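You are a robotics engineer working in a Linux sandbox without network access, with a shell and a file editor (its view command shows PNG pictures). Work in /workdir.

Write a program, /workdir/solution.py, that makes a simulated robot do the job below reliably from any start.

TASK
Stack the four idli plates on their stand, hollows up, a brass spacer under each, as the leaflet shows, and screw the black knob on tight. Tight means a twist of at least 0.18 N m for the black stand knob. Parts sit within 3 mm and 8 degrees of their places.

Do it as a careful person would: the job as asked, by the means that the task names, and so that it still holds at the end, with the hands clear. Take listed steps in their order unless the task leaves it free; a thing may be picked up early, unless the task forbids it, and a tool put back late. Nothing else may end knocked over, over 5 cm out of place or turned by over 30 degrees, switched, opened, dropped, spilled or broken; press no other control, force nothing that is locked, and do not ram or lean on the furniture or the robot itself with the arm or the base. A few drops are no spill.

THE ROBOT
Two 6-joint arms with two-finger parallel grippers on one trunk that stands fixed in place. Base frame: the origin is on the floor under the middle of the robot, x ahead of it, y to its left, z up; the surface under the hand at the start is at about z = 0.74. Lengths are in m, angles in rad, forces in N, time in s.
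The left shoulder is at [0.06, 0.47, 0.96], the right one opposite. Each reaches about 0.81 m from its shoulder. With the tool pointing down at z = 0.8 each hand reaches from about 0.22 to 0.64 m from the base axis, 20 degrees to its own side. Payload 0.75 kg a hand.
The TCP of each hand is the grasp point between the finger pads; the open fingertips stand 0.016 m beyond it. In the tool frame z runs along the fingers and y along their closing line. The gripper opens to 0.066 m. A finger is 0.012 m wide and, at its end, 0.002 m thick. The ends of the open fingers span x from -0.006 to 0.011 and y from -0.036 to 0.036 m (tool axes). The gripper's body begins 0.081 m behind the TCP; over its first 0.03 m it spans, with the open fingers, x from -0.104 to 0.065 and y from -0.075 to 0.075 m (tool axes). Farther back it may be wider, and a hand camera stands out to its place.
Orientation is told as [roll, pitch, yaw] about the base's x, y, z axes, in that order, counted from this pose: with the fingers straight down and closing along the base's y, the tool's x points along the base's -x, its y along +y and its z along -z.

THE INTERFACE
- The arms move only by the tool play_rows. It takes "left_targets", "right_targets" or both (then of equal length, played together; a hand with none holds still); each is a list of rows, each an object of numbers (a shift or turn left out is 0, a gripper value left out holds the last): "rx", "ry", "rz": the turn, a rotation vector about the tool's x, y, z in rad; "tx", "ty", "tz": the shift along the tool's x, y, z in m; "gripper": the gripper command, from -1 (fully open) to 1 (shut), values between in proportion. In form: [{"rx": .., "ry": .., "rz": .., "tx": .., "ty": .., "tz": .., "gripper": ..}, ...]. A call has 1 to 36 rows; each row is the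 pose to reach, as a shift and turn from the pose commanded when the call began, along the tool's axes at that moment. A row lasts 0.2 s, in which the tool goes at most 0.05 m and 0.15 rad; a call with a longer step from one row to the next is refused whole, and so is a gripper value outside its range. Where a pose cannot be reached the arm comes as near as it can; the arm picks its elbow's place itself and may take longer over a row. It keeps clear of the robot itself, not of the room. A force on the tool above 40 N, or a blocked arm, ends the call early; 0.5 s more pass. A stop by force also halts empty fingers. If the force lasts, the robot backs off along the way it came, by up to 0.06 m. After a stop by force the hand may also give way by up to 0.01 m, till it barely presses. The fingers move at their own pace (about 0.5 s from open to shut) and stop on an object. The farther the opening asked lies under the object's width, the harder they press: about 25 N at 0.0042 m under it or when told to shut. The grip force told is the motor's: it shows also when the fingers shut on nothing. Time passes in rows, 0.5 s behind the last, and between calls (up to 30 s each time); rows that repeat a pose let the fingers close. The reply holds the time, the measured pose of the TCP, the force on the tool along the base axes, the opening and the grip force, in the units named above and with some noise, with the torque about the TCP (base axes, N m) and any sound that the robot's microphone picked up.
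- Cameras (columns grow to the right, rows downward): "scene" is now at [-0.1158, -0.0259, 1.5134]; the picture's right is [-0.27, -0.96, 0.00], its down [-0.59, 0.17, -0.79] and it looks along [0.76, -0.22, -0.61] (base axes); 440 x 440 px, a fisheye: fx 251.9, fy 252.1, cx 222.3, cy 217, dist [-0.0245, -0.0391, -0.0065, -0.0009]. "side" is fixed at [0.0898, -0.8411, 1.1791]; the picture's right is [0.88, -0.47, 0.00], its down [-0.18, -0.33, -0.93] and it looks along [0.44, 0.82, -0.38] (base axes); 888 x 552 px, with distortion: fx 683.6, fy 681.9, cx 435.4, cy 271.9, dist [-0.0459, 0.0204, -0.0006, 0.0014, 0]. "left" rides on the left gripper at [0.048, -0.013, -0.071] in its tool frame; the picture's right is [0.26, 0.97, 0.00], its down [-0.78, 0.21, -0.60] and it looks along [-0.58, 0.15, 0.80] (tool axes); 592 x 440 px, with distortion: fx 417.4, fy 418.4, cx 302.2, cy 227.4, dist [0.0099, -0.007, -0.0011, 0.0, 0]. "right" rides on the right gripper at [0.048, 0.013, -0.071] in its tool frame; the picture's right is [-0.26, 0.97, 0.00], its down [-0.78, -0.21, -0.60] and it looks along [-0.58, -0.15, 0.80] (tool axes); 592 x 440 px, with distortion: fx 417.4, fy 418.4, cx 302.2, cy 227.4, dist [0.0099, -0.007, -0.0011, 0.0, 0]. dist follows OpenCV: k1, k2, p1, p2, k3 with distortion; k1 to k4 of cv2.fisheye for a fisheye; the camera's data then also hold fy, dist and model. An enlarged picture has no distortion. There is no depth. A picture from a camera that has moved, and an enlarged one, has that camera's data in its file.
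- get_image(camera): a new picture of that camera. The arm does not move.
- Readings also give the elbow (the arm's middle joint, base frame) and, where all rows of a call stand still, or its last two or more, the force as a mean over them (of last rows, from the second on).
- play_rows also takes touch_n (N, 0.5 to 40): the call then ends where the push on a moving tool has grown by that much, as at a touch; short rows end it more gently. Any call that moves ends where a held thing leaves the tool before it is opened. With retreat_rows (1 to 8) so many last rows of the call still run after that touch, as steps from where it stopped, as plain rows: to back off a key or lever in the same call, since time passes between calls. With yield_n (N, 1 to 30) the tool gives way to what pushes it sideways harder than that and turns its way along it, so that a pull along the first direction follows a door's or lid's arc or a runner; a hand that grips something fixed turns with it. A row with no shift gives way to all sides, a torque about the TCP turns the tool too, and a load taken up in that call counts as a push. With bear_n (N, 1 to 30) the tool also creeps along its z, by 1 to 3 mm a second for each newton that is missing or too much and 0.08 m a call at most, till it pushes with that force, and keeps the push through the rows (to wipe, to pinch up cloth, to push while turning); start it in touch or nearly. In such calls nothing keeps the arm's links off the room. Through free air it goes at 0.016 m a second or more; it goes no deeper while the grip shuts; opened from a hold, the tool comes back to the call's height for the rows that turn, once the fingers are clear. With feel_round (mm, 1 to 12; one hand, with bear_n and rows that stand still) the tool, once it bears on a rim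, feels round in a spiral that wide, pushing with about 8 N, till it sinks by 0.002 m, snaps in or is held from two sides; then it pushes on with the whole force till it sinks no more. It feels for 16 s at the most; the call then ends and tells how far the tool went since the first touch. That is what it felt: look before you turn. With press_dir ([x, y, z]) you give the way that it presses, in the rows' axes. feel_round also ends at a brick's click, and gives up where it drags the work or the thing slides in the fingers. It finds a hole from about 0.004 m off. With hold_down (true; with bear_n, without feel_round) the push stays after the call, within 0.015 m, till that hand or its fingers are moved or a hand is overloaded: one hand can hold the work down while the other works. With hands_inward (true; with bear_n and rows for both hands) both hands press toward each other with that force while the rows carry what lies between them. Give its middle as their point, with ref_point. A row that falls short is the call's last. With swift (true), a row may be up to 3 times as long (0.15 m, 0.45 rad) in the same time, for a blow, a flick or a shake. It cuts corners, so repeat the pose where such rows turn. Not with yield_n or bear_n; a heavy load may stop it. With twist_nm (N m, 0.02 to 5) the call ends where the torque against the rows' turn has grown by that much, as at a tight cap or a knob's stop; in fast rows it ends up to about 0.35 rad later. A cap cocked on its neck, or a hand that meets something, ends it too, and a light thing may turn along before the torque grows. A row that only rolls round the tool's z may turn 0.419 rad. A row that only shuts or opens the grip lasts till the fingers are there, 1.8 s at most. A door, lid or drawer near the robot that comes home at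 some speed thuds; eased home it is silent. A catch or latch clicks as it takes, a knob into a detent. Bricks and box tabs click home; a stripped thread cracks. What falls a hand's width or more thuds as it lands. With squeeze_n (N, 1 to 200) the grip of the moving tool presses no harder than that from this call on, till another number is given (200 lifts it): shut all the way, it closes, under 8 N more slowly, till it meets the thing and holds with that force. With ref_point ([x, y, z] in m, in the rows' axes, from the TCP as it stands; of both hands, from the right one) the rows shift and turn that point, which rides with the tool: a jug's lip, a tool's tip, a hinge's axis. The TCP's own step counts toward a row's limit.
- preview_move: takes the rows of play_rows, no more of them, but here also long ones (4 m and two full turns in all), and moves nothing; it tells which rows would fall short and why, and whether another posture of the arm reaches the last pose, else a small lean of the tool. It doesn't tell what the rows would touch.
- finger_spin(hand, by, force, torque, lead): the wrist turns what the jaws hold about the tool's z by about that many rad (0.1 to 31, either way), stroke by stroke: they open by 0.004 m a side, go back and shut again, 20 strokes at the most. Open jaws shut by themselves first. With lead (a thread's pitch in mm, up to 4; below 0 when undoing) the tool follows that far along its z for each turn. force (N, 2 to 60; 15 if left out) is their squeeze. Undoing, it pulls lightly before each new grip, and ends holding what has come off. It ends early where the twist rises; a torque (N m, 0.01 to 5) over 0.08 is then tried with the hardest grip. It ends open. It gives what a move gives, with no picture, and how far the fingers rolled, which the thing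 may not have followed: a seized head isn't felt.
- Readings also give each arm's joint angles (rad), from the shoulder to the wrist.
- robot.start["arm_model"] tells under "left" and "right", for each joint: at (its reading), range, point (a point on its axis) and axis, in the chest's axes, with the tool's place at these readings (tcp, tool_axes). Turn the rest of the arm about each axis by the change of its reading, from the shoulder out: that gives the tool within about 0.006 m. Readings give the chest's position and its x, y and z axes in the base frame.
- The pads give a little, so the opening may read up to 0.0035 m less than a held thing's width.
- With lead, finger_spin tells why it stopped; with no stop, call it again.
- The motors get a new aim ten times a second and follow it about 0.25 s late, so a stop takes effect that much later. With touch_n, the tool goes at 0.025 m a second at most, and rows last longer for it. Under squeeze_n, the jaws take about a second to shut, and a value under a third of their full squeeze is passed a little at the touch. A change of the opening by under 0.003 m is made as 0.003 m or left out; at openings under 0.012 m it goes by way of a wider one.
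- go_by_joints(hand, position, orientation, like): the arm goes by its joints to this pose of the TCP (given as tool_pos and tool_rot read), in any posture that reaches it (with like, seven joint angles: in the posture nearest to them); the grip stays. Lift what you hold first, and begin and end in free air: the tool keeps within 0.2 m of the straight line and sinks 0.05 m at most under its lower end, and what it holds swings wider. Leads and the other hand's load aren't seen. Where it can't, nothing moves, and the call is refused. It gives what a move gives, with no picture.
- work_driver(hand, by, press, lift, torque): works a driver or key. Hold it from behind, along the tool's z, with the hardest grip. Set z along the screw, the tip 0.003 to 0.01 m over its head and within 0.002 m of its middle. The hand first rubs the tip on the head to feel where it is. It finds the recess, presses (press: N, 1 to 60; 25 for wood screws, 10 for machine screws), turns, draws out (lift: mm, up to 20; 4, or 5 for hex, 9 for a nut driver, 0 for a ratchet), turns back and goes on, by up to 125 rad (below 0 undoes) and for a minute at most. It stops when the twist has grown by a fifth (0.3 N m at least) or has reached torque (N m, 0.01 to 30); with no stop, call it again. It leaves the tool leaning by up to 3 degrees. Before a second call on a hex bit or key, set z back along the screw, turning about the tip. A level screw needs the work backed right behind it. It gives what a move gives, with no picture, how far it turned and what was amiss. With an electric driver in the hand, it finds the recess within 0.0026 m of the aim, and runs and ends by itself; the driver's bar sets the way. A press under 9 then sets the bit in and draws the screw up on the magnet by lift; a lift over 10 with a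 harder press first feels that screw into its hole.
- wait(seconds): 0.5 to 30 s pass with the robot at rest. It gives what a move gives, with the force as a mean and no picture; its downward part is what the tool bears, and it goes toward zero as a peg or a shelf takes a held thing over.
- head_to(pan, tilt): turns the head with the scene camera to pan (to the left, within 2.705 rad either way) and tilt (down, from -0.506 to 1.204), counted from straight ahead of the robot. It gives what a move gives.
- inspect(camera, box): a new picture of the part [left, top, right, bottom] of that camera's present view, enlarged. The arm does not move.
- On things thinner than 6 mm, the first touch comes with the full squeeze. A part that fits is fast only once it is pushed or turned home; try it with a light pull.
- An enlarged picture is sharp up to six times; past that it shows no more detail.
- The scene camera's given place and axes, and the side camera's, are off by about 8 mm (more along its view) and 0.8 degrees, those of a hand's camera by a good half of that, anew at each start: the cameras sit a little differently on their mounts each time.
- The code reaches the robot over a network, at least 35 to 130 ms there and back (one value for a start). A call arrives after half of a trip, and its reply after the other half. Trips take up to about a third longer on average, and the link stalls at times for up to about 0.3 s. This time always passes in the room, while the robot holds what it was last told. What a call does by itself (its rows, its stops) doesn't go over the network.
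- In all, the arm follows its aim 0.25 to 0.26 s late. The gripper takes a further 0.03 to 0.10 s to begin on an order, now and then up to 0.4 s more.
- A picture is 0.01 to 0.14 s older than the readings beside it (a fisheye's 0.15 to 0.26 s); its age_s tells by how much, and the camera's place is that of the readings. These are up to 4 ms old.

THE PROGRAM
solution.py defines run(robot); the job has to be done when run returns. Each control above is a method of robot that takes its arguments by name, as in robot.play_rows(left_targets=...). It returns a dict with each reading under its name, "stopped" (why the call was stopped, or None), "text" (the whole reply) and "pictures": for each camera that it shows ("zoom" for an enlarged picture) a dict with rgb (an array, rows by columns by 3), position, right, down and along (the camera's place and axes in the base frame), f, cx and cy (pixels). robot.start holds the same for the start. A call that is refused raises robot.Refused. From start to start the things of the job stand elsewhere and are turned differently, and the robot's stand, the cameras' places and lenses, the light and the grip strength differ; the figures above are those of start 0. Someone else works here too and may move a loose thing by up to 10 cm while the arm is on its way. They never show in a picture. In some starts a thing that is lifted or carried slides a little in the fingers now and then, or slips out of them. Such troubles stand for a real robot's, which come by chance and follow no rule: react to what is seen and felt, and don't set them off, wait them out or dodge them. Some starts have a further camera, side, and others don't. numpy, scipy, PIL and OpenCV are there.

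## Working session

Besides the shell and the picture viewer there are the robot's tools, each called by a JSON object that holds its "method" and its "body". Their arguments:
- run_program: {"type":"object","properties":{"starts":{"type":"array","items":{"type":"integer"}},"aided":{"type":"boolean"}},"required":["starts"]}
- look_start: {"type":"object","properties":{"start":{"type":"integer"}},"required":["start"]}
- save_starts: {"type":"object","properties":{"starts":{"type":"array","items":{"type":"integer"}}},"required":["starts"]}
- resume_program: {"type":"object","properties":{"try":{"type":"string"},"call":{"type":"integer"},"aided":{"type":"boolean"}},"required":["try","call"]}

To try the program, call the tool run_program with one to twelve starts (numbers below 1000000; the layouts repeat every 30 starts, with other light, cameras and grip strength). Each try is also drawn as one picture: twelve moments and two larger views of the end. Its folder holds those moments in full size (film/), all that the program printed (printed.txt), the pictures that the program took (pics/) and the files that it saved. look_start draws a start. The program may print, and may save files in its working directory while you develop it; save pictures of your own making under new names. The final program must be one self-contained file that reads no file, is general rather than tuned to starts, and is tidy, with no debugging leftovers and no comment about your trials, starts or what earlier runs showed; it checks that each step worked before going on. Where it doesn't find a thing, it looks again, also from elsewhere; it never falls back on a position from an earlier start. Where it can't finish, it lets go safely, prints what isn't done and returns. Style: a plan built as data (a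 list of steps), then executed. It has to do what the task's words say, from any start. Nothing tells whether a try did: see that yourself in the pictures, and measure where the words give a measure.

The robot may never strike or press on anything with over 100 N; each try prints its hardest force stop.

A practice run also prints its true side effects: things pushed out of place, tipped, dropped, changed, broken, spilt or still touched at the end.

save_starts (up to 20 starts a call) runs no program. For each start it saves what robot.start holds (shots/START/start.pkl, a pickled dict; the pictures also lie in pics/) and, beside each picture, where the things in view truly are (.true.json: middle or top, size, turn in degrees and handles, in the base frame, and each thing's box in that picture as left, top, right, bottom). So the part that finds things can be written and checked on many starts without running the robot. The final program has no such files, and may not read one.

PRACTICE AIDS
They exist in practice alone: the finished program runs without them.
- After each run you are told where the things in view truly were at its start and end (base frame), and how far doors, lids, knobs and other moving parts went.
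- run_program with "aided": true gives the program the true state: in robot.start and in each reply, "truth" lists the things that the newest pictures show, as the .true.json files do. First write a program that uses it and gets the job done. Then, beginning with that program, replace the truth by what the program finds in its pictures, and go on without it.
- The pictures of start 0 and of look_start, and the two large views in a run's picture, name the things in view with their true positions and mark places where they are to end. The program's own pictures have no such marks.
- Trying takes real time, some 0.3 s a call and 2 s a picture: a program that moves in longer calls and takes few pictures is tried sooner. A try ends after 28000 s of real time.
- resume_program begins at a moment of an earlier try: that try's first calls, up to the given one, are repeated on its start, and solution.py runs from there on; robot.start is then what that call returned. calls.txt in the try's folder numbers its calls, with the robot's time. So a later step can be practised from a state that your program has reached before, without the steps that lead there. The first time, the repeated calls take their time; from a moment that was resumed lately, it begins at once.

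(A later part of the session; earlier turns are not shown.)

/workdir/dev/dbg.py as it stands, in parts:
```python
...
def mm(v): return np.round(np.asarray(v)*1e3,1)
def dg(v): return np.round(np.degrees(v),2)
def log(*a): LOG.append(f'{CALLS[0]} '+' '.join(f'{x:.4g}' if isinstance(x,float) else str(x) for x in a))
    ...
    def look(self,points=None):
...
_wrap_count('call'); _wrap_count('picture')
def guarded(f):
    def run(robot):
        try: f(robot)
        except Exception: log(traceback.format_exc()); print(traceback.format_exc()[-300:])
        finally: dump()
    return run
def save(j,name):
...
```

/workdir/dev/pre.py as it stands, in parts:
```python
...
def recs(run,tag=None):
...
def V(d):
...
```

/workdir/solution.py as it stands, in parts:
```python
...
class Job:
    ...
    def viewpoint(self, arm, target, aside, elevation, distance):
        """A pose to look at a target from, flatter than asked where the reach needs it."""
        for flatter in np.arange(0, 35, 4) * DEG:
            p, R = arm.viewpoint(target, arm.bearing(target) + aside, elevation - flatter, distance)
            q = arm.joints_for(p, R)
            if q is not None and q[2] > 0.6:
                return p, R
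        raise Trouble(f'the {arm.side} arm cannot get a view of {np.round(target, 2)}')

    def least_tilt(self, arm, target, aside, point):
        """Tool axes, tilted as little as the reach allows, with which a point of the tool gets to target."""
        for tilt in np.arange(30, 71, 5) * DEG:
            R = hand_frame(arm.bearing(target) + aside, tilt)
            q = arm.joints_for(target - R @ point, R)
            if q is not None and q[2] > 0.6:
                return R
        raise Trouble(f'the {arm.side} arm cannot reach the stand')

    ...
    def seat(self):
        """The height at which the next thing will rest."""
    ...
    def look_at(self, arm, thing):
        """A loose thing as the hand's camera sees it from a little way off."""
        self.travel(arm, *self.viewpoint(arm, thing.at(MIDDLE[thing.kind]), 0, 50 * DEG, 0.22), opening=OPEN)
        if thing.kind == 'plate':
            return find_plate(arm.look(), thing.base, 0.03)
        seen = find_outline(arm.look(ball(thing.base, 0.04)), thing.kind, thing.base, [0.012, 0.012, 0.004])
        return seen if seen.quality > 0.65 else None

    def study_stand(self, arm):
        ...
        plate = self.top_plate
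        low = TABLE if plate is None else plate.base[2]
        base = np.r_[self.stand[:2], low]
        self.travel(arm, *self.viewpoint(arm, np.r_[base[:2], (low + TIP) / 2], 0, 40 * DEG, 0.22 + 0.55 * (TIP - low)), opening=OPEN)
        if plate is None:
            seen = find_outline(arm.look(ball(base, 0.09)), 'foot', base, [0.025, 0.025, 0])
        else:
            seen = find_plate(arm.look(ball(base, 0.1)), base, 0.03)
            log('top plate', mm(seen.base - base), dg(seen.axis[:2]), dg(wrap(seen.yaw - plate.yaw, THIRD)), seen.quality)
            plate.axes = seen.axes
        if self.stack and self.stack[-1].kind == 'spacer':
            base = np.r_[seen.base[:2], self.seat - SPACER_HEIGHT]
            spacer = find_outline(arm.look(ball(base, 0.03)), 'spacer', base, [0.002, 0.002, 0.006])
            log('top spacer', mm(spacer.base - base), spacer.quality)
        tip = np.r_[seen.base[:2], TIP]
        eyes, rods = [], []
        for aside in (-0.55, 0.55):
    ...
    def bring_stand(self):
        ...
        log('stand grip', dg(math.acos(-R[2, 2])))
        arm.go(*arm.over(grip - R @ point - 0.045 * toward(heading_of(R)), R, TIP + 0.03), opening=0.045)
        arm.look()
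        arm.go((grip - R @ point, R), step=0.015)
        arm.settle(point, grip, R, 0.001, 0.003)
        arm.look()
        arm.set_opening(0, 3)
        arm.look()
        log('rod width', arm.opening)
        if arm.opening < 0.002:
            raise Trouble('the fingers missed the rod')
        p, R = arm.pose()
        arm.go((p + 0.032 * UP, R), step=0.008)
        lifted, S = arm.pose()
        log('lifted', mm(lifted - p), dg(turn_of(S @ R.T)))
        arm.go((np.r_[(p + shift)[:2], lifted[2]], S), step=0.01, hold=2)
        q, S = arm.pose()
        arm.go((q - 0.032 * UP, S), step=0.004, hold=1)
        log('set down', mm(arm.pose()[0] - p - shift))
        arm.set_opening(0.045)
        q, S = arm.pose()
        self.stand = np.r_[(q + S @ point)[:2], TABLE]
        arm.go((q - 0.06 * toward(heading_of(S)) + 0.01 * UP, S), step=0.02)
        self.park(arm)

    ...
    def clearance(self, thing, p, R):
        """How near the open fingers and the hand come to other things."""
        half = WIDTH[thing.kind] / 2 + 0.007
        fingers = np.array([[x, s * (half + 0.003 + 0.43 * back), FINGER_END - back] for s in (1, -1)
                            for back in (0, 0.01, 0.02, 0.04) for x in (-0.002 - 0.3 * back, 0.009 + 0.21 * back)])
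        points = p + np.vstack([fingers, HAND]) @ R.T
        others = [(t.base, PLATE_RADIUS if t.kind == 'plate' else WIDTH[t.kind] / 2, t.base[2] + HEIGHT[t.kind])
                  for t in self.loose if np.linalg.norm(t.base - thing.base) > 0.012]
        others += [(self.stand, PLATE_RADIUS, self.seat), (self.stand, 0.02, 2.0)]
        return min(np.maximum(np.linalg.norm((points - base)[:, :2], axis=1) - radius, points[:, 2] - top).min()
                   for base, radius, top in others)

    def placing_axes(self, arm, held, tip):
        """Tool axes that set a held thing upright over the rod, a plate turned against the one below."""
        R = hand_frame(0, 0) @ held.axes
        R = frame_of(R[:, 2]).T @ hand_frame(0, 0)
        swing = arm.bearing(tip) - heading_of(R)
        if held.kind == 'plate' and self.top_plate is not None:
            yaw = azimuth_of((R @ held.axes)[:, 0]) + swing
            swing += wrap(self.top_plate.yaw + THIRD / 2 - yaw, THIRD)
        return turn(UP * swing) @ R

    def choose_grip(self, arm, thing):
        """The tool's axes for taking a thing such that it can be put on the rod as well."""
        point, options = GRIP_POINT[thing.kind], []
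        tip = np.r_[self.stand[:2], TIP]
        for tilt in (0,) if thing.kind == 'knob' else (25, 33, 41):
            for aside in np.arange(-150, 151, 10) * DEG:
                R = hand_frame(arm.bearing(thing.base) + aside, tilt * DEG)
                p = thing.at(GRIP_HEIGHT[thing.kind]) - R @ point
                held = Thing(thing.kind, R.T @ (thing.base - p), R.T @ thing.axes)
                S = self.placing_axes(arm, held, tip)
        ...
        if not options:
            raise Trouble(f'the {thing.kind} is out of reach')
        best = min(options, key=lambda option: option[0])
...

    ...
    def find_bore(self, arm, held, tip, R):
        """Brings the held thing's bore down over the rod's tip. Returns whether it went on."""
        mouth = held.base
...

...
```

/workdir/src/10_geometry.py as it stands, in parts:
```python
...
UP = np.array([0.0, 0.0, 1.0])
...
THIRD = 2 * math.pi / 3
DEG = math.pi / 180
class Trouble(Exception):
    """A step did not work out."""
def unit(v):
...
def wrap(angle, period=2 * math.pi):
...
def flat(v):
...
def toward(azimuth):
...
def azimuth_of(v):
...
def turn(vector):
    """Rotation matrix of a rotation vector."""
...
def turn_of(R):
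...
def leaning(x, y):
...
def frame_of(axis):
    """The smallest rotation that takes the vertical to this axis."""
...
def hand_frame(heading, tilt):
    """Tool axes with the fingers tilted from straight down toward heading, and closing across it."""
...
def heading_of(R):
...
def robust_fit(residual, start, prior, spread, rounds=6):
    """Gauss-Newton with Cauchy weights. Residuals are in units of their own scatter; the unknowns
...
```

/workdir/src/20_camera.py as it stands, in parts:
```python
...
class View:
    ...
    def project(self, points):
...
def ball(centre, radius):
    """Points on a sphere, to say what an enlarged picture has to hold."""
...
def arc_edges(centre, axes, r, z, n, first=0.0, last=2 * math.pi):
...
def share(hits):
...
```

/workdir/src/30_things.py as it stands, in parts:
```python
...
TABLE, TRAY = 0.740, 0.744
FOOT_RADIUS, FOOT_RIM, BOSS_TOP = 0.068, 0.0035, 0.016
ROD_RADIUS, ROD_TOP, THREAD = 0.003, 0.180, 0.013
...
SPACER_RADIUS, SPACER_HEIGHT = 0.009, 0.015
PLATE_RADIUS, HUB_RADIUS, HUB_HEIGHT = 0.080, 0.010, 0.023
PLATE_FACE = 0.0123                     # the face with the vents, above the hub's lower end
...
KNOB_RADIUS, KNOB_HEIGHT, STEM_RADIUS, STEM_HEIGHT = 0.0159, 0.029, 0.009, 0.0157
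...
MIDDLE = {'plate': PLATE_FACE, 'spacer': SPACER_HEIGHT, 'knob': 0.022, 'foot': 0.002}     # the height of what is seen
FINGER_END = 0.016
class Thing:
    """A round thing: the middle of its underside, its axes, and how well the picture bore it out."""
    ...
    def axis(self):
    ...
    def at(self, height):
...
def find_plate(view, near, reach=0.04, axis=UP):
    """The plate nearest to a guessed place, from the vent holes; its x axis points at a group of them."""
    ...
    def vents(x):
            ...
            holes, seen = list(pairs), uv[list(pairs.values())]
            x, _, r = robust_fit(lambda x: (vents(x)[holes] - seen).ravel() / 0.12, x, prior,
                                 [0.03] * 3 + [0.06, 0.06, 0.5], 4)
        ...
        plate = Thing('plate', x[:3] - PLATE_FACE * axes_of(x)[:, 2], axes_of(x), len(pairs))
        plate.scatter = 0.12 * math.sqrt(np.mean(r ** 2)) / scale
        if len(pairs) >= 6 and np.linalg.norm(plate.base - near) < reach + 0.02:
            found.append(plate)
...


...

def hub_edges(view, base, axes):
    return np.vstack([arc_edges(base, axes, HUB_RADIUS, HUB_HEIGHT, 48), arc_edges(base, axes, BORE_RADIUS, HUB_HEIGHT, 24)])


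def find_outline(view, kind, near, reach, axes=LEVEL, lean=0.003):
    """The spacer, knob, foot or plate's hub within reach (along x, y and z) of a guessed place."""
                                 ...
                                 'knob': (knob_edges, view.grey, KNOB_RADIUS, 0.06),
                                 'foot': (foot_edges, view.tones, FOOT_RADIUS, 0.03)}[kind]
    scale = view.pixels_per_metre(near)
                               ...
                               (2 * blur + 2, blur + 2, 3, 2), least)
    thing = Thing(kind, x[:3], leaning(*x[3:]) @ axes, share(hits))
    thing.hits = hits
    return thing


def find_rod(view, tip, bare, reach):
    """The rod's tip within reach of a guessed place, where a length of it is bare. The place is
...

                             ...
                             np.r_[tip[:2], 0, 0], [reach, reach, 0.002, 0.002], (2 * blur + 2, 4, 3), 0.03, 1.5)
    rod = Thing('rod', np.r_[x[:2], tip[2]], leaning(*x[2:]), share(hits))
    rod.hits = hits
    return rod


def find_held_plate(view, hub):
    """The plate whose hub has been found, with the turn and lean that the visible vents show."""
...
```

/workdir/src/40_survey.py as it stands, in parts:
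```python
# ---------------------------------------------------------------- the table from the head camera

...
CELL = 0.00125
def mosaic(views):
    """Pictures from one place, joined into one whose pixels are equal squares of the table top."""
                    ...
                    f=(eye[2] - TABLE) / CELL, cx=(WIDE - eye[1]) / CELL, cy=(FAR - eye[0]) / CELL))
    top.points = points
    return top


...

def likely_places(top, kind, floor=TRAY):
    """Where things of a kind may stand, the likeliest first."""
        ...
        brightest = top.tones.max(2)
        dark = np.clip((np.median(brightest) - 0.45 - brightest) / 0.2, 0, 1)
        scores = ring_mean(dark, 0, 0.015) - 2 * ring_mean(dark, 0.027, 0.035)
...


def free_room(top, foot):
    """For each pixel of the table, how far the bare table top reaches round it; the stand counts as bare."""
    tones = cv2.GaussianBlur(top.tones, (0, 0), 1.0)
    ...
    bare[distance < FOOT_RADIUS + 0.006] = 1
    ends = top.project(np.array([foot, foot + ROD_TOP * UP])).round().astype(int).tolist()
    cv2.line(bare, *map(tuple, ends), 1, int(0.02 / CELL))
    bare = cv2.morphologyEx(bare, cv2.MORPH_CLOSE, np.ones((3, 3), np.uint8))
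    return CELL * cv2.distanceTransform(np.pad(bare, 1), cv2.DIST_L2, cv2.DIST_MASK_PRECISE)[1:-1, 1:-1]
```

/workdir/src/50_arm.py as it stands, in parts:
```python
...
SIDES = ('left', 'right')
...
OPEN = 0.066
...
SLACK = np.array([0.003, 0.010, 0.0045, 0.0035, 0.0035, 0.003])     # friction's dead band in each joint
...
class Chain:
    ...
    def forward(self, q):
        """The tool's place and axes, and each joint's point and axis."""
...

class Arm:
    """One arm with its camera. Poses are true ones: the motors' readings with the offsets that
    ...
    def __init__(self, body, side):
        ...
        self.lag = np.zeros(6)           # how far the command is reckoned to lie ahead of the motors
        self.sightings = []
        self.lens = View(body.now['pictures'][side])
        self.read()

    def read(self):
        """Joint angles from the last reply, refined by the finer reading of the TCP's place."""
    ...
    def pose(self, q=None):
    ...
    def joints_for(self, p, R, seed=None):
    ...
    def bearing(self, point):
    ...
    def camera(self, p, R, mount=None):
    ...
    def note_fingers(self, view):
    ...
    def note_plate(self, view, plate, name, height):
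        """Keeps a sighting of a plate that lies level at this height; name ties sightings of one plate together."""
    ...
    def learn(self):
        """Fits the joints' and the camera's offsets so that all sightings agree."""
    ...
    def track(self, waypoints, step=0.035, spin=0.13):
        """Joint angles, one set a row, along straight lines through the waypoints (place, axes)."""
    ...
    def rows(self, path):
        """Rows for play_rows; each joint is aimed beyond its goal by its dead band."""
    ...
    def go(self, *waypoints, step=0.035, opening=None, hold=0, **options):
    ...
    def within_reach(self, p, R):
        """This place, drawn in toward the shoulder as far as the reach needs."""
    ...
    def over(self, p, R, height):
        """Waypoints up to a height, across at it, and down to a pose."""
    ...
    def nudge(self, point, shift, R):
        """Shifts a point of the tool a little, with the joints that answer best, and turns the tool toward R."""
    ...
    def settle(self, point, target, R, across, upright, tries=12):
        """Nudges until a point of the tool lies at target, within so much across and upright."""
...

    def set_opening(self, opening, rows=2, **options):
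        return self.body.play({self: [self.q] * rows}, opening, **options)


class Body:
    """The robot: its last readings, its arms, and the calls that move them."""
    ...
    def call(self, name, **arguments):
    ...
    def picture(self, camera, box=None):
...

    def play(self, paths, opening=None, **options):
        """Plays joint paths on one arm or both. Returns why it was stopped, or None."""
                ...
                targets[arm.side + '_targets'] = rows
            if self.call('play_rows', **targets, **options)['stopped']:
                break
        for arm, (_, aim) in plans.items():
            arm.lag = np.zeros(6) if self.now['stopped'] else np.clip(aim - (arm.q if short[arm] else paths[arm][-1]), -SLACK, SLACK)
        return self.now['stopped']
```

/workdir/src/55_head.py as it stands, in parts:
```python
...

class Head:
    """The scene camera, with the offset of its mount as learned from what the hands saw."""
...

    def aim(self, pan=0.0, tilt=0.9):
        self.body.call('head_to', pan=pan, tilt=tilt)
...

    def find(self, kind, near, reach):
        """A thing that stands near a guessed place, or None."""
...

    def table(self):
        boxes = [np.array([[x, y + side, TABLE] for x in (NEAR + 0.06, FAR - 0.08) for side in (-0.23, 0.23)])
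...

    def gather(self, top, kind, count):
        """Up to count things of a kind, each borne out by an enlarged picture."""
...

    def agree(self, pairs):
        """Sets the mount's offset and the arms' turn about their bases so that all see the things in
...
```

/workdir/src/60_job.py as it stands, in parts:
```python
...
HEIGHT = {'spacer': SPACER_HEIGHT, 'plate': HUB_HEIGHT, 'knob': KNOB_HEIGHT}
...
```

View /tmp/m.png

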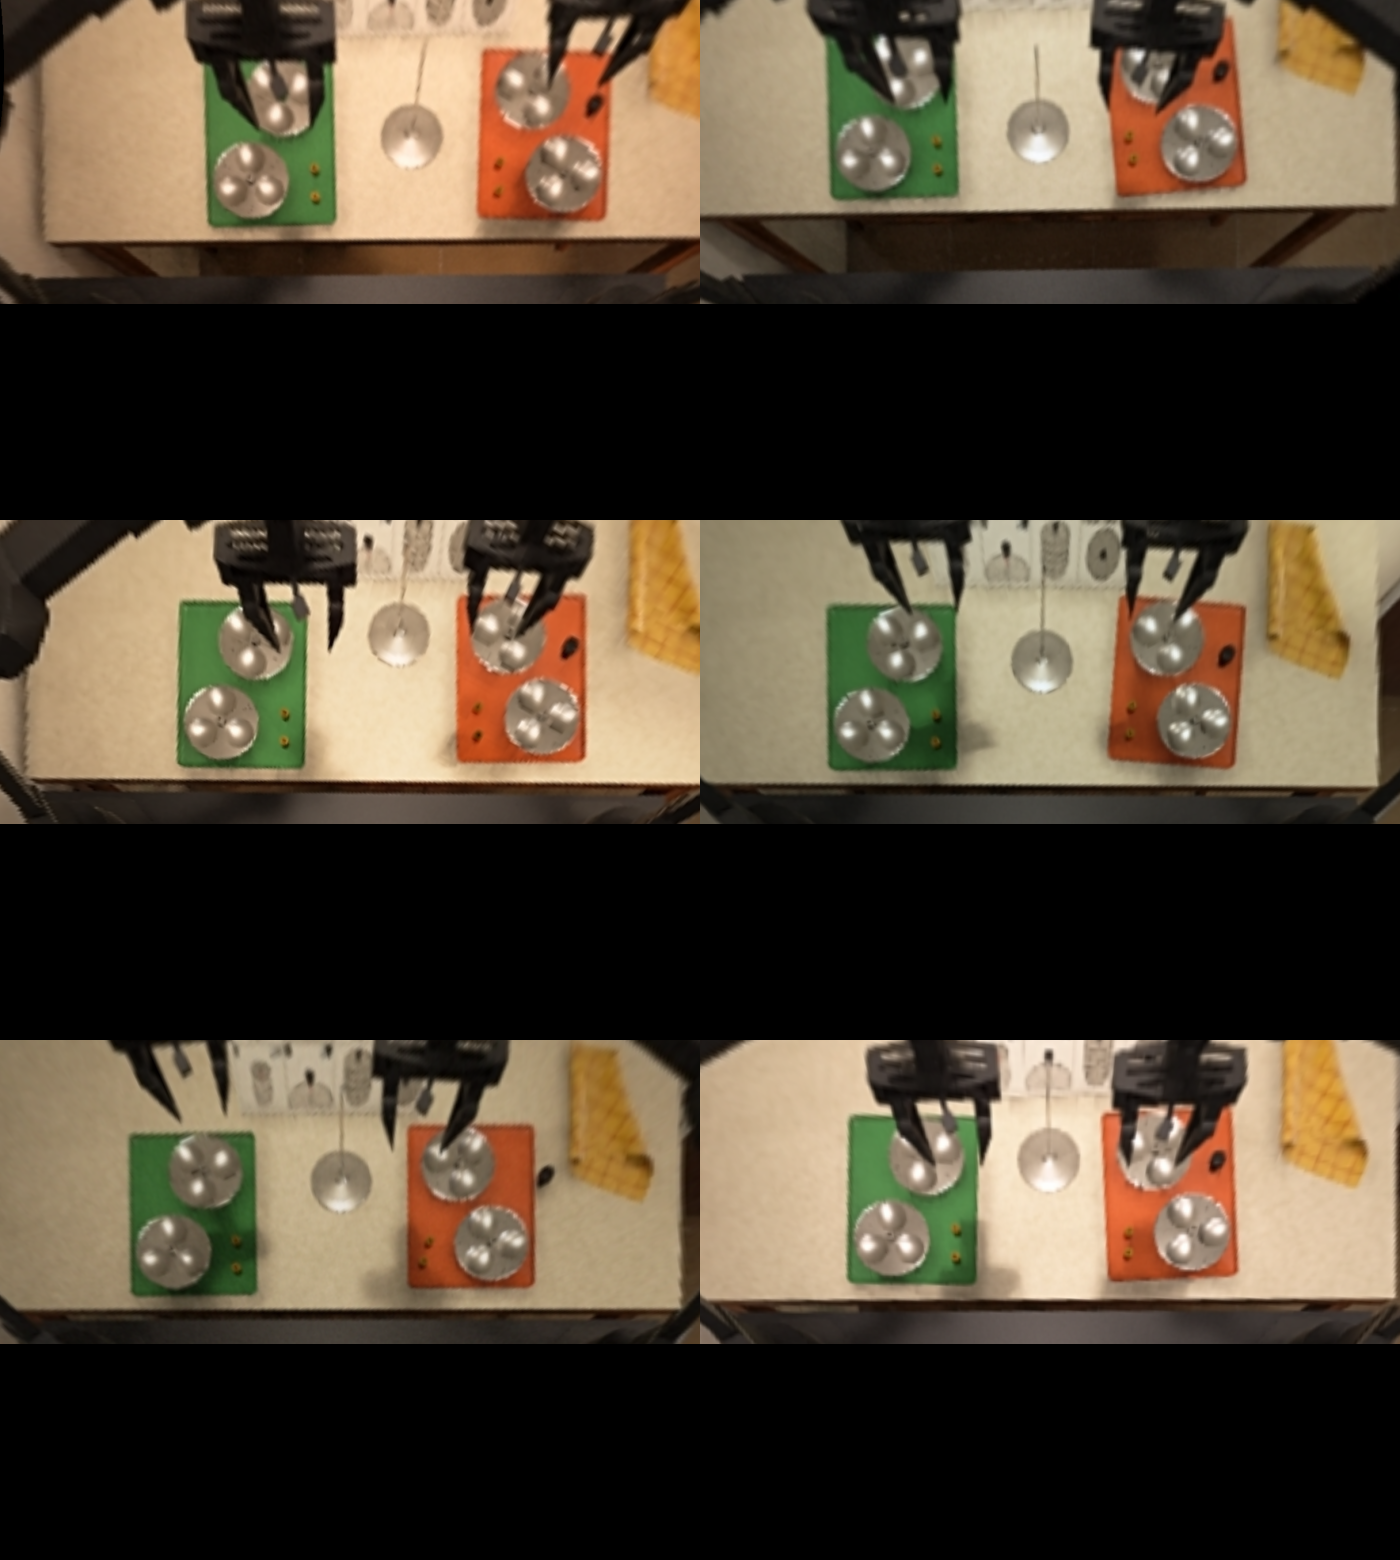

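```bash
cd /workdir && python3 - <<'EOF'
exec(open('dev/pre.py').read())
# head's plate depth precision, held knob fit, rod-emerges negatives
for d in recs('011','find')+recs('008','find'):
    if d['loc']['kind']=='plate':
        v=V(d); t=find_plate(v,d['loc']['near'],d['loc']['reach'])
        if t is not None: print(d['run'],d['call'],mm(t.base[2]-TRAY),t.quality,end=' | ')
print()
for d in recs('012','run'):
    v=V(d); p,R,o=v.hands[1]
    base=p+R@np.array([0.0005,0,0.030]); axes=R@np.diag([-1,1,-1.])
    for lean in (0.02,0.1):
        t=find_outline(v,'knob',base,[0.005]*3,axes,lean); print(d['call'],lean,mm(R.T@(t.base-p)),dg(turn_of(t.axes@axes.T)),round(t.quality,2))
for d in recs('011','see_held'):
    if not d['zoom']: continue
    v=V(d); L=d['loc']; k=L['held']['kind']; tip=L['base']+(HEIGHT[k]+0.011)*UP
    print(k,round(find_rod(v,tip,0.009,0.002).quality,2),end=' | ')
print()
for d in recs('011','put_on'):
    v=V(d); L=d['loc']; k=L['held']['kind']; tip=L['tip']
    print(k,round(find_rod(v,tip,0.009,0.002).quality,2),end=' | ')
EOF
```

```text
011_start0 8 -12.3 12 | 011_start0 9 -2.5 12 | 011_start0 10 -11.2 12 | 011_start0 11 -1.5 12 | 011_start0 43 -1.2 12 | 011_start0 44 -1.4 12 | 011_start0 45 -0.7 12 | 011_start0 46 -1.0 12 | 
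422 0.02 [ 1.1  0.  30.3] [-0.28  0.06  0.  ] 0.77
422 0.1 [ 1.  -0.1 30.4] [-0.61 -0.12 -0.  ] 0.78
424 0.02 [ 0.9  0.1 30.4] [ 0.18 -0.2   0.  ] 0.88
424 0.1 [ 0.7 -0.  30.4] [ 0.44 -0.63  0.  ] 0.87
425 0.02 [ 0.8  0.1 30.2] [ 0.46 -0.31 -0.  ] 0.87
425 0.1 [ 0.6  0.1 30.3] [ 0.81 -0.58 -0.  ] 0.87
432 0.02 [ 0.8  0.1 30.3] [ 0.32 -0.29  0.  ] 0.83
432 0.1 [ 0.8  0.1 30.3] [ 0.51 -0.37 -0.  ] 0.82
439 0.02 [ 0.9  0.1 30.3] [ 0.09 -0.26  0.  ] 0.87
439 0.1 [ 0.8  0.  30.3] [ 0.37 -0.57  0.  ] 0.88
441 0.02 [-0.2  0.1 28.9] [-0.21 -0.37  0.  ] 0.92
441 0.1 [-0.2  0.3 28.9] [-0.3  -0.73 -0.  ] 0.89
444 0.02 [ 5.9  3.  34.8] [-0.23  0.08 -0.  ] 0.16
444 0.1 [ 2.   6.4 30.1] [-0.85  3.72 -0.  ] 0.02
spacer 0.12 | plate 0.02 | spacer 0.1 | plate 0.22 | spacer 0.21 | plate 0.15 | spacer 0.23 | plate 0.36 | 
spacer 0.0 | plate 0.0 | spacer 0.0 | plate 0.0 | spacer 0.0 | plate 0.77 | spacer 0.66 | plate 0.8 | 
```

```bash
cd /workdir && cp -r src /tmp/src_old && python3 - <<'EOF'
import re
def sub(path,old,new):
    s=open(path).read(); assert s.count(old)==1,(path,old,s.count(old)); open(path,'w').write(s.replace(old,new))

# things: the foot's near rim as a model of its own
sub('src/30_things.py','''def hub_edges(''','''def rim_edges(view, base, axes):
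    """The front of the foot, which shows under the plates."""
    front = azimuth_of(view.pos - base)
    return np.vstack([arc_edges(base, axes, r, z, 40, front - 1, front + 1)
                      for r, z in ((FOOT_RADIUS - 0.0014, FOOT_RIM + 0.0005), (FOOT_RADIUS, 0))])


def hub_edges(''')
sub('src/30_things.py',"""                                 'foot': (foot_edges, view.tones, FOOT_RADIUS, 0.03)}[kind]""",
"""                                 'foot': (foot_edges, view.tones, FOOT_RADIUS, 0.03),
                                 'rim': (rim_edges, view.tones, FOOT_RADIUS / 4, 0.03)}[kind]""")
sub('src/30_things.py','''    thing = Thing(kind, x[:3], leaning(*x[3:]) @ axes, share(hits))
    thing.hits = hits
    return thing
''','''    return Thing(kind, x[:3], leaning(*x[3:]) @ axes, share(hits))
''')
sub('src/30_things.py','''    rod = Thing('rod', np.r_[x[:2], tip[2]], leaning(*x[2:]), share(hits))
    rod.hits = hits
    return rod
''','''    return Thing('rod', np.r_[x[:2], tip[2]], leaning(*x[2:]), share(hits))
''')
sub('src/30_things.py','''        plate.scatter = 0.12 * math.sqrt(np.mean(r ** 2)) / scale
''','')
sub('src/30_things.py','''            x, _, r = robust_fit(lambda x: (vents(x)[holes]''','''            x, _, _ = robust_fit(lambda x: (vents(x)[holes]''')

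# survey: any camera can survey
sub('src/40_survey.py','''    top.points = points
''','''    top.points, top.seen = points, weights > 1e-3
''')
sub('src/40_survey.py','np.median(brightest) -','np.median(brightest[top.seen]) -')
sub('src/40_survey.py','# ---------------------------------------------------------------- the table from the head camera','# ---------------------------------------------------------------- surveying the table')
sub('src/40_survey.py','''def free_room(top, foot):''','''def free_room(top, foot, height):''')
sub('src/40_survey.py','''    """For each pixel of the table, how far the bare table top reaches round it; the stand counts as bare."""''',
'''    """For each pixel of the table, how far the bare table top reaches round it. What the stand hides,
    with plates up to this height, counts as bare."""''')
sub('src/40_survey.py','''    ends = top.project(np.array([foot, foot + ROD_TOP * UP])).round().astype(int).tolist()
    cv2.line(bare, *map(tuple, ends), 1, int(0.02 / CELL))
''','''    for length, width in ((ROD_TOP, 0.02), (height, 0.2 * (height > 0.04))):
        ends = top.project(np.array([foot, foot + length * UP])).round().astype(int).tolist()
        cv2.line(bare, *map(tuple, ends), 1, 1 + int(width / CELL))
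''')
s=open('src/40_survey.py').read().rstrip('\n')+'''


class Eye:
    """What any camera can do with its method look()."""

    def table(self):
        return mosaic([self.look()])

    def find(self, kind, near, reach):
        """A thing that stands near a guessed place, or None. It is given the guess's height."""
        radius = {'plate': PLATE_RADIUS, 'foot': FOOT_RADIUS}.get(kind, KNOB_RADIUS)
        view = self.look(ball(near, radius + reach + 0.01))
        if kind == 'plate':
            thing = find_plate(view, near, reach)
        else:
            thing = find_outline(view, kind, near, [reach, reach, 0.01 if kind == 'foot' else 0], lean=0.01)
            thing = thing if thing.quality > 0.6 else None
        if thing is not None:
            middle = thing.at(MIDDLE[kind]) - view.pos
            thing.seen_height, thing.eye, thing.ray = thing.base[2], view.pos, view.R.T @ unit(middle)
            thing.base = view.pos + middle * (near[2] + MIDDLE[kind] - view.pos[2]) / middle[2] - MIDDLE[kind] * UP
        return thing

    def gather(self, top, kind, floor):
        """The things of a kind in a view of the table, each borne out by an enlarged picture."""
        things = []
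        for place in likely_places(top, kind, floor):
            thing = self.find(kind, place, 0.012)
            if thing is not None and all(np.linalg.norm(thing.base - other.base) > 0.015 for other in things):
                things.append(thing)
                yield thing


'''
open('src/40_survey.py','w').write(s)
sub('src/40_survey.py',"def likely_places(top, kind, floor=TRAY):","def likely_places(top, kind, floor):")

s=open('src/55_head.py').read()
a=s.index('    def find(self'); b=s.index('    def table(self'); c=s.index('    def gather(self'); d=s.index('    def agree(self')
s=s[:a]+s[b:c]+s[d:]
s=s.replace('class Head:','class Head(Eye):').replace('def aim(self, pan=0.0, tilt=0.9):','def aim(self, pan, tilt):')
open('src/55_head.py','w').write(s)

sub('src/50_arm.py','class Arm:','class Arm(Eye):')
sub('src/50_arm.py','''        self.sightings = []
''','''        self.sightings = []
        self.held, self.origin = None, None      # the held thing in tool axes, and as it stood before
''')
sub('src/50_arm.py','''    def set_opening(self, opening, rows=2, **options):
        return self.body.play({self: [self.q] * rows}, opening, **options)
''','''    def swing(self, centre, angle, **options):
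        """Turns the tool about the vertical through centre, by this angle or as far as the joints allow.
        Returns how far it meant to turn, and why it was stopped."""
        p, R = self.pose()
        path = [self.q]
        count = math.ceil(abs(angle) / 0.1)
        for n in range(count):
            S = turn(UP * angle * (n + 1) / count)
            q = self.joints_for(centre + S @ (p - centre), S @ R, path[-1])
            if q is None or q[2] < min(0.3, self.q[2] - 0.1) or abs(q[5]) > max(2.7, abs(self.q[5])):
                break
            path.append(q)
        angle *= (len(path) - 1) / count
        if R[2, 2] > -0.998 or len(path) == 1:
            return angle, self.body.play({self: path[1:] or path}, **options)
        count = math.ceil(abs(angle) / 0.3)
        return angle, self.body.rows({self.side + '_targets': [{'rz': -angle * (n + 1) / count} for n in range(count)]}, **options)

    def pressing(self, force):
        """Options for play_rows that make the tool press straight down."""
        return {'bear_n': force, 'press_dir': (-self.pose()[1][2]).tolist()}

    def twist(self):
        """The torque about the vertical that the wrist's last joint bears."""
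        along = self.chain.forward(self.q)[1][:, 2]
        return float(np.array(self.body.now[self.side + '_torque']) @ along / along[2])

    def stay(self, rows, opening=None, **options):
        return self.body.play({self: [self.q] * rows}, opening, **options)
''')
sub('src/50_arm.py','''    def play(self, paths''','''    def rows(self, targets, **options):
        """Plays rows. Only a stop on the twist that was asked for is in order; it is returned."""
        stopped = self.call('play_rows', **targets, **options)['stopped']
        if stopped:
            for side in SIDES:
                self.arms[side].lag *= side + '_targets' not in targets
            if 'twist_nm' not in options or 'torque' not in stopped:
                raise Trouble(stopped)
        return stopped

    def play(self, paths''')
sub('src/50_arm.py','''            if self.call('play_rows', **targets, **options)['stopped']:
                break
        for arm, (_, aim) in plans.items():
            arm.lag = np.zeros(6) if self.now['stopped'] else np.clip(aim - (arm.q if short[arm] else paths[arm][-1]), -SLACK, SLACK)
        return self.now['stopped']
''','''            if self.rows(targets, **options):
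                return self.now['stopped']
        for arm, (_, aim) in plans.items():
            arm.lag = np.clip(aim - (arm.q if short[arm] else paths[arm][-1]), -SLACK, SLACK)
        return None
''')
EOF
cat > src/60_job.py <<'EOF'
# ---------------------------------------------------------------- the job

ORDER = ['spacer', 'plate'] * 4 + ['knob']                   # what goes on the rod, from below
HEIGHT = {'spacer': SPACER_HEIGHT, 'plate': HUB_HEIGHT, 'knob': KNOB_HEIGHT}
WIDTH = {'spacer': 2 * SPACER_RADIUS, 'plate': 2 * HUB_RADIUS, 'knob': 2 * KNOB_RADIUS}
SEATS = TABLE + BOSS_TOP + np.cumsum([0] + [HEIGHT[kind] for kind in ORDER])
TIP = TABLE + ROD_TOP
CRUISE = TIP + 0.07                      # the TCP's height for passing over the rod
GRIP_HEIGHT = {'spacer': 0.0095, 'plate': HUB_HEIGHT - 0.0013, 'knob': 0.0225}
GRIP_POINT = {'spacer': np.array([0.0033, 0, 0.011]), 'plate': np.array([0.0033, 0, 0.011]),
              'knob': np.array([0.0005, 0, 0.009])}
SCREW_POINT = np.array([0.0, 0.0, 0.003])
ROD_POINT = np.array([0.003, 0, 0.008])
ROD_ROOM = 0.118                         # how much rod may stand above the grip of a tilted hand
HAND = np.array([[x, y, z] for y in (-0.075, 0, 0.075) for x, z in ((-0.035, -0.081), (0.035, -0.081))]
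                + [[-0.104, y, -0.096] for y in (-0.021, 0.021)] + [[0.07, y, -0.07] for y in (-0.03, 0.03)])
FEEL = [np.zeros(3)] * 2 + [0.0011 * toward(k * THIRD) for k in (0, 1, 2, 0.5, 1.5, 2.5)]
AIM_TWIST, ENOUGH_TWIST = 0.42, 0.28     # as read, with the wrist's own friction; the task asks for 0.18 N m


def need(condition, complaint):
    if not condition:
        raise Trouble(complaint)


class Job:
    def __init__(self, robot):
        self.body = Body(robot)
        self.arms = list(self.body.arms.values())
        self.head = Head(self.body)
        self.count = 0                   # how many things are on the rod
        self.unsure = False              # whether one more may have got on
        self.loose = []                  # the things still to be put on, as last seen
        self.stand = None                # the middle of the foot's underside
        self.viewer = None               # the arm whose view of the stand holds at present
        self.yaw = self.due_yaw = 0.0    # how the top plate is turned, and how it should be
        self.table_view = self.foot = self.rim = None

    # Getting about

    def park(self, *arms):
        self.body.play({arm: arm.track(arm.over(arm.chain.shoulder + [0.26, 0, 0.07], hand_frame(0, 0), CRUISE))
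                        for arm in arms or self.arms})

    def travel(self, arm, p, R, **options):
        """Moves an arm to a pose, over the rod if it passes near, with the other arm out of the way."""
        for other in self.arms:
            if other is not arm and abs(other.pose()[0][1] - other.chain.shoulder[1]) > 0.05:
                self.park(other)
        here = arm.pose()[0]
        line = here + np.linspace(0, 1, 10)[:, None] * (p - here)
        near_rod = self.stand is None or np.linalg.norm((line - self.stand)[:, :2], axis=1).min() < 0.2
        arm.go(*arm.over(p, R, CRUISE if near_rod else TRAY + 0.09), **options)

    def viewpoint(self, arm, target, aside, elevation, distance):
        """A pose to look at a target from, flatter than asked where the reach needs it."""
        for flatter in np.arange(0, 35, 4) * DEG:
            p, R = arm.viewpoint(target, arm.bearing(target) + aside, elevation - flatter, distance)
            q = arm.joints_for(p, R)
            if q is not None and q[2] > 0.6:
                return p, R
        raise Trouble(f'the {arm.side} arm cannot get a view of {np.round(target, 2)}')

    def least_tilt(self, arm, target, aside, point, tilts=range(30, 71, 5), bend=0.6):
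        """Tool axes, tilted as little as the reach allows, with which a point of the tool gets to target."""
        for tilt in tilts:
            R = hand_frame(arm.bearing(target) + aside, tilt * DEG)
            q = arm.joints_for(target - R @ point, R)
            if q is not None and q[2] > bend:
                return R
        raise Trouble(f'the {arm.side} arm cannot reach the stand')

    def nearest_arm(self, place):
        return min(self.arms, key=lambda arm: np.linalg.norm(arm.chain.shoulder - place))

    @property
    def tip(self):
        return np.r_[self.stand[:2], TIP]

    # Finding things

    def find_stand(self, eye, top):
        """The stand in a view of the table, by its foot or its top plate. Returns whether it was found."""
        if self.count < 2:
            found = next(eye.gather(top, 'foot', TABLE), None)
        else:
            level = SEATS[2 * (self.count // 2) - 1]
            found = next((plate for plate in eye.gather(top, 'plate', level) if plate.seen_height > level - 0.012), None)
        if found is not None:
            self.foot, self.stand = found, np.r_[found.base[:2], TABLE]
        return found is not None

    def find_loose(self, eye, top, kind):
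        """The things of a kind in a view of the table that are not on the rod."""
        things = []
        for thing in eye.gather(top, kind, TRAY) if kind in ORDER[self.count:] else ():
            sight = unit(thing.at(MIDDLE[kind]) - thing.eye)
            rod = np.array([np.r_[self.stand[:2], z + MIDDLE[kind]] for z in SEATS[:self.count + 1]])
            if np.linalg.norm(np.cross(rod - thing.eye, sight), axis=1).min() > 0.012:
                things.append(thing)
            if len(things) == ORDER[self.count:].count(kind):
                break
        return things

    def other_views(self):
        """Views of the table from the hands, for what the head does not see."""
        for arm in self.arms:
            for x, y in ((0.42, 0.3), (0.42, 0.85), (0.6, 0.5)):
                target = np.array([x, y * arm.chain.shoulder[1], TABLE])
                self.travel(arm, *self.viewpoint(arm, target, 0, 55 * DEG, 0.42), opening=OPEN)
                yield arm, arm.table()

    def survey(self):
        self.viewer = None
        self.park()
        self.head.aim(0.0, 0.9)
        self.table_view = self.head.table()
        if not self.find_stand(self.head, self.table_view):
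            need(any(self.find_stand(*view) for view in self.other_views()), 'the stand is nowhere to be seen')
            self.foot = None
            self.park()
        self.loose = [thing for kind in HEIGHT for thing in self.find_loose(self.head, self.table_view, kind)]
        log('survey', mm(self.stand), [(t.kind, mm(t.base[:2]), round(t.quality, 2)) for t in self.loose])

    def choose(self, kind):
        """The next loose thing of a kind: the right side first, and the nearer one first."""
        things = [thing for thing in self.loose if thing.kind == kind]
        if not things:
            things = next(filter(None, (self.find_loose(*view, kind) for view in self.other_views())), [])
            self.loose += things
        need(things, f'no loose {kind} is to be seen')
        return min(things, key=lambda thing: (thing.base[1] > 0, thing.base[0]))

    def calibrate(self):
        """Each arm looks at two plates from several sides, and so learns how far its readings are off."""
        plates = [thing for thing in self.loose if thing.kind == 'plate']
        need(len(plates) == 4, 'not all plates are to be seen')
        plates = {arm: sorted(plates, key=lambda t: np.linalg.norm(t.base - arm.chain.shoulder)) for arm in self.arms}
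        mounts = {arm: [] for arm in self.arms}
        for arm in self.arms:
            arm.sightings = []
        for k, aside, elevation, distance in ((0, 0, 56, 0.26), (0, 0.7, 48, 0.22), (0, -0.7, 48, 0.22),
                                              (1, 0, 32, 0.24), (1, 0, 55, 0.22)):
            self.body.play({arm: arm.track([self.viewpoint(arm, plates[arm][k].at(PLATE_FACE), aside * arm.chain.sign,
                                                           elevation * DEG, distance)]) for arm in self.arms}, OPEN)
            for arm in self.arms:
                view = arm.look()
                mount, plate = arm.note_fingers(view), find_plate(view, plates[arm][k].base, 0.06)
                if mount is not None:
                    mounts[arm].append(mount)
                if plate is not None:
                    arm.note_plate(view, plate, k, TRAY)
        pairs = []
        for arm in self.arms:
            need(mounts[arm] and len(arm.sightings) >= 4, f'the {arm.side} camera did not make out its fingers or the plates')
            arm.finger_mount = np.median(mounts[arm], 0)
            arm.mount = arm.finger_mount.copy()
            misfit = arm.learn()
            log('learn', arm.side, misfit, dg(arm.offsets), len(mounts[arm]), len(arm.sightings))
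            need(misfit < 20, f'the views of the {arm.side} camera do not agree')
            for q, base, _, k, _ in arm.sightings:
                eye, R = arm.camera(*arm.pose(q))
                pairs.append((arm, Thing('plate', eye + R @ base), plates[arm][k]))
        if self.foot is not None:
            self.body.play({arm: arm.track(arm.over(*self.viewpoint(arm, self.stand + 0.08 * UP, 0, 35 * DEG, 0.33), 0.9))
                            for arm in self.arms})
            feet = [(arm, find_outline(arm.look(), 'foot', self.stand, [0.06, 0.06, 0]), self.foot) for arm in self.arms]
            pairs += [pair for pair in feet if pair[1].quality > 0.5]
            log('feet', [pair[1].quality for pair in feet])
        misfit = self.head.agree(pairs)
        log('agree', misfit, mm(self.head.mount[:3]), dg(self.head.mount[3:]), [dg(a.offsets[0]) for a in self.arms])
        need(misfit < 15, 'the head and the hands do not see things in the same places')

    # The stand

    def see_stack(self, arm, count, turned=False):
        """Looks whether the stand carries so many things, each in its seat. Returns the top one as seen,
        or None. With turned, the top plate is new or has just been turned on the rod."""
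        low = SEATS[2 * (count // 2) - 1] if count >= 2 else TABLE
        for aside in (0, 0.5, -0.5):
            base = np.r_[self.stand[:2], low]
            self.travel(arm, *self.viewpoint(arm, np.r_[base[:2], (low + TIP) / 2], aside, 40 * DEG, 0.22 + 0.55 * (TIP - low)),
                        opening=OPEN)
            if count < 2:
                top = seen = find_outline(arm.look(ball(base, 0.09)), 'foot', base, [0.025, 0.025, 0])
                log('foot', mm(seen.base - base), seen.quality)
                if seen.quality < 0.5:
                    continue
            else:
                top = seen = find_plate(arm.look(ball(base, 0.1)), base, 0.03)
                if seen is not None: log('top plate', mm(seen.base - base), dg(seen.axis[:2]), dg(wrap(seen.yaw - self.due_yaw, THIRD)), seen.quality)
                if seen is None or abs(seen.base[2] - low) > 0.004 or seen.axis[2] < math.cos(4 * DEG):
                    continue
            if count % 2:
                kind, base = ORDER[count - 1], np.r_[seen.base[:2], SEATS[count - 1]]
                rise = 0.003 * (kind == 'knob')
                top = find_outline(arm.look(ball(base + MIDDLE[kind] * UP, 0.03)), kind, base + rise * UP, [0.002, 0.002, 0.006])
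                log('top', kind, mm(top.base - base), top.quality)
                if top.quality < 0.45 or abs(top.base[2] - base[2] - rise) > 0.0035 + rise:
                    continue
            if count >= 2:
                self.due_yaw += 0 if turned else wrap(seen.yaw - self.yaw, THIRD)
                self.yaw = seen.yaw
            self.stand, self.viewer = np.r_[seen.base[:2], TABLE], arm
            return top
        return None

    def find_tip(self, arm):
        """Takes the bearing of the rod's tip from two sides, and notes where the head sees the foot."""
        need(self.viewer is arm or self.see_stack(arm, self.count), 'the stand is not as it was')
        tip, normals, places = self.tip, [], []
        for aside in (-0.55, 0.55):
            R = self.least_tilt(arm, tip + 0.02 * UP, aside, [-0.012, 0, 0.05])
            arm.go(*arm.over(tip - R @ [-0.012, 0, 0.05], R, TIP + 0.03))
            view = arm.look(ball(tip - 0.01 * UP, 0.02))
            rod = find_rod(view, tip, min(0.025, TIP - SEATS[self.count] - 0.002), 0.005)
            log('  rod', rod.quality)
            need(rod.quality > 0.4, "the rod's tip is not where it should be")
            normals.append(unit(np.cross(UP, rod.base - view.pos))[:2])
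            places.append(normals[-1] @ rod.base[:2])
        self.stand = np.r_[np.linalg.solve(normals, places), TABLE]
        self.rim = self.see_rim(self.stand, 0.008)
        log('rod', mm(self.stand[:2]), mm(self.tip - tip))

    def see_rim(self, near, reach):
        front = near + 0.5 * FOOT_RADIUS * unit(flat(self.head.lens.pos - near))
        rim = find_outline(self.head.look(ball(front, FOOT_RADIUS)), 'rim', near, [reach, reach, 0])
        log('rim', mm(rim.base - near), rim.quality)
        return rim

    def stand_is_still_there(self):
        rim = self.see_rim(self.rim.base, 0.004)
        return self.rim.quality < 0.4 or (rim.quality > 0.5 * self.rim.quality and np.linalg.norm(rim.base - self.rim.base) < 0.003)

    def better_place(self):
        """A free place for the stand that both arms reach well, or None if it is well enough where it is."""
        room = free_room(self.table_view, self.stand, SEATS[self.count] - TABLE)
        spots = np.vstack([self.stand, self.table_view.points[room > FOOT_RADIUS + 0.008]])
        room = np.r_[0.1, room[room > FOOT_RADIUS + 0.008]]
        left, right = (np.linalg.norm((spots - arm.chain.shoulder)[:, :2], axis=1) for arm in self.arms)
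        cost = (10 * np.maximum(right - 0.525, 0) + 5 * np.maximum(left - 0.61, 0)
                + 0.3 * np.linalg.norm(spots - self.stand, axis=1) + 3 * np.maximum(0.1 - room, 0))
        log('place', mm(self.stand), mm(spots[cost.argmin()]), cost[0], cost.min(), left[cost.argmin()], right[cost.argmin()])
        return spots[cost.argmin()] if cost[0] > cost.min() + 0.15 else None

    def bring_stand(self):
        """Lifts the stand a little by its rod and sets it down where both arms reach over it."""
        goal = self.better_place() if self.count < 7 else None
        if goal is None:
            return
        arm = self.nearest_arm(self.stand)
        self.find_tip(arm)
        grip = self.tip - 0.028 * UP
        R = self.least_tilt(arm, grip + 0.04 * UP, 0, ROD_POINT)
        self.viewer = None
        arm.go(*arm.over(grip - R @ ROD_POINT - 0.045 * toward(heading_of(R)), R, TIP + 0.03), opening=0.045)
        arm.go((grip - R @ ROD_POINT, R), step=0.015)
        arm.settle(ROD_POINT, grip, R, 0.001, 0.003)
        arm.stay(3, 0)
        log('rod width', arm.opening, dg(math.acos(-R[2, 2])))
        need(arm.opening > 0.002, 'the fingers missed the rod')
        lift = (0.032 + 0.002 * self.count) * UP
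        p, R = arm.pose()
        arm.go((p + lift, R), step=0.008)
        log('lifted', mm(arm.pose()[0] - p))
        p, R = arm.pose()
        arm.go((p + flat(goal - arm.point(ROD_POINT)), R), step=0.01, hold=2)
        p, R = arm.pose()
        arm.go((p - lift, R), step=0.004, hold=1)
        arm.stay(2, 0.045)
        self.stand = np.r_[arm.point(ROD_POINT)[:2], TABLE]
        p, R = arm.pose()
        arm.go((p - 0.06 * toward(heading_of(R)) + 0.01 * UP, R), step=0.02)
        need(self.see_stack(arm, self.count), 'the stand is not where it was set down')
        log('set down', mm(self.stand - goal))
        need(np.linalg.norm(self.stand - goal) < 0.02, 'the stand is not where it should be')

    # Taking a thing up

    def clearance(self, thing, p, R):
        """How near the open fingers and the hand come to other things."""
        half = WIDTH[thing.kind] / 2 + 0.007
        fingers = np.array([[x, s * (half + 0.003 + 0.43 * back), FINGER_END - back] for s in (1, -1)
                            for back in (0, 0.01, 0.02, 0.04) for x in (-0.002 - 0.3 * back, 0.009 + 0.21 * back)])
        points = p + np.vstack([fingers, HAND]) @ R.T
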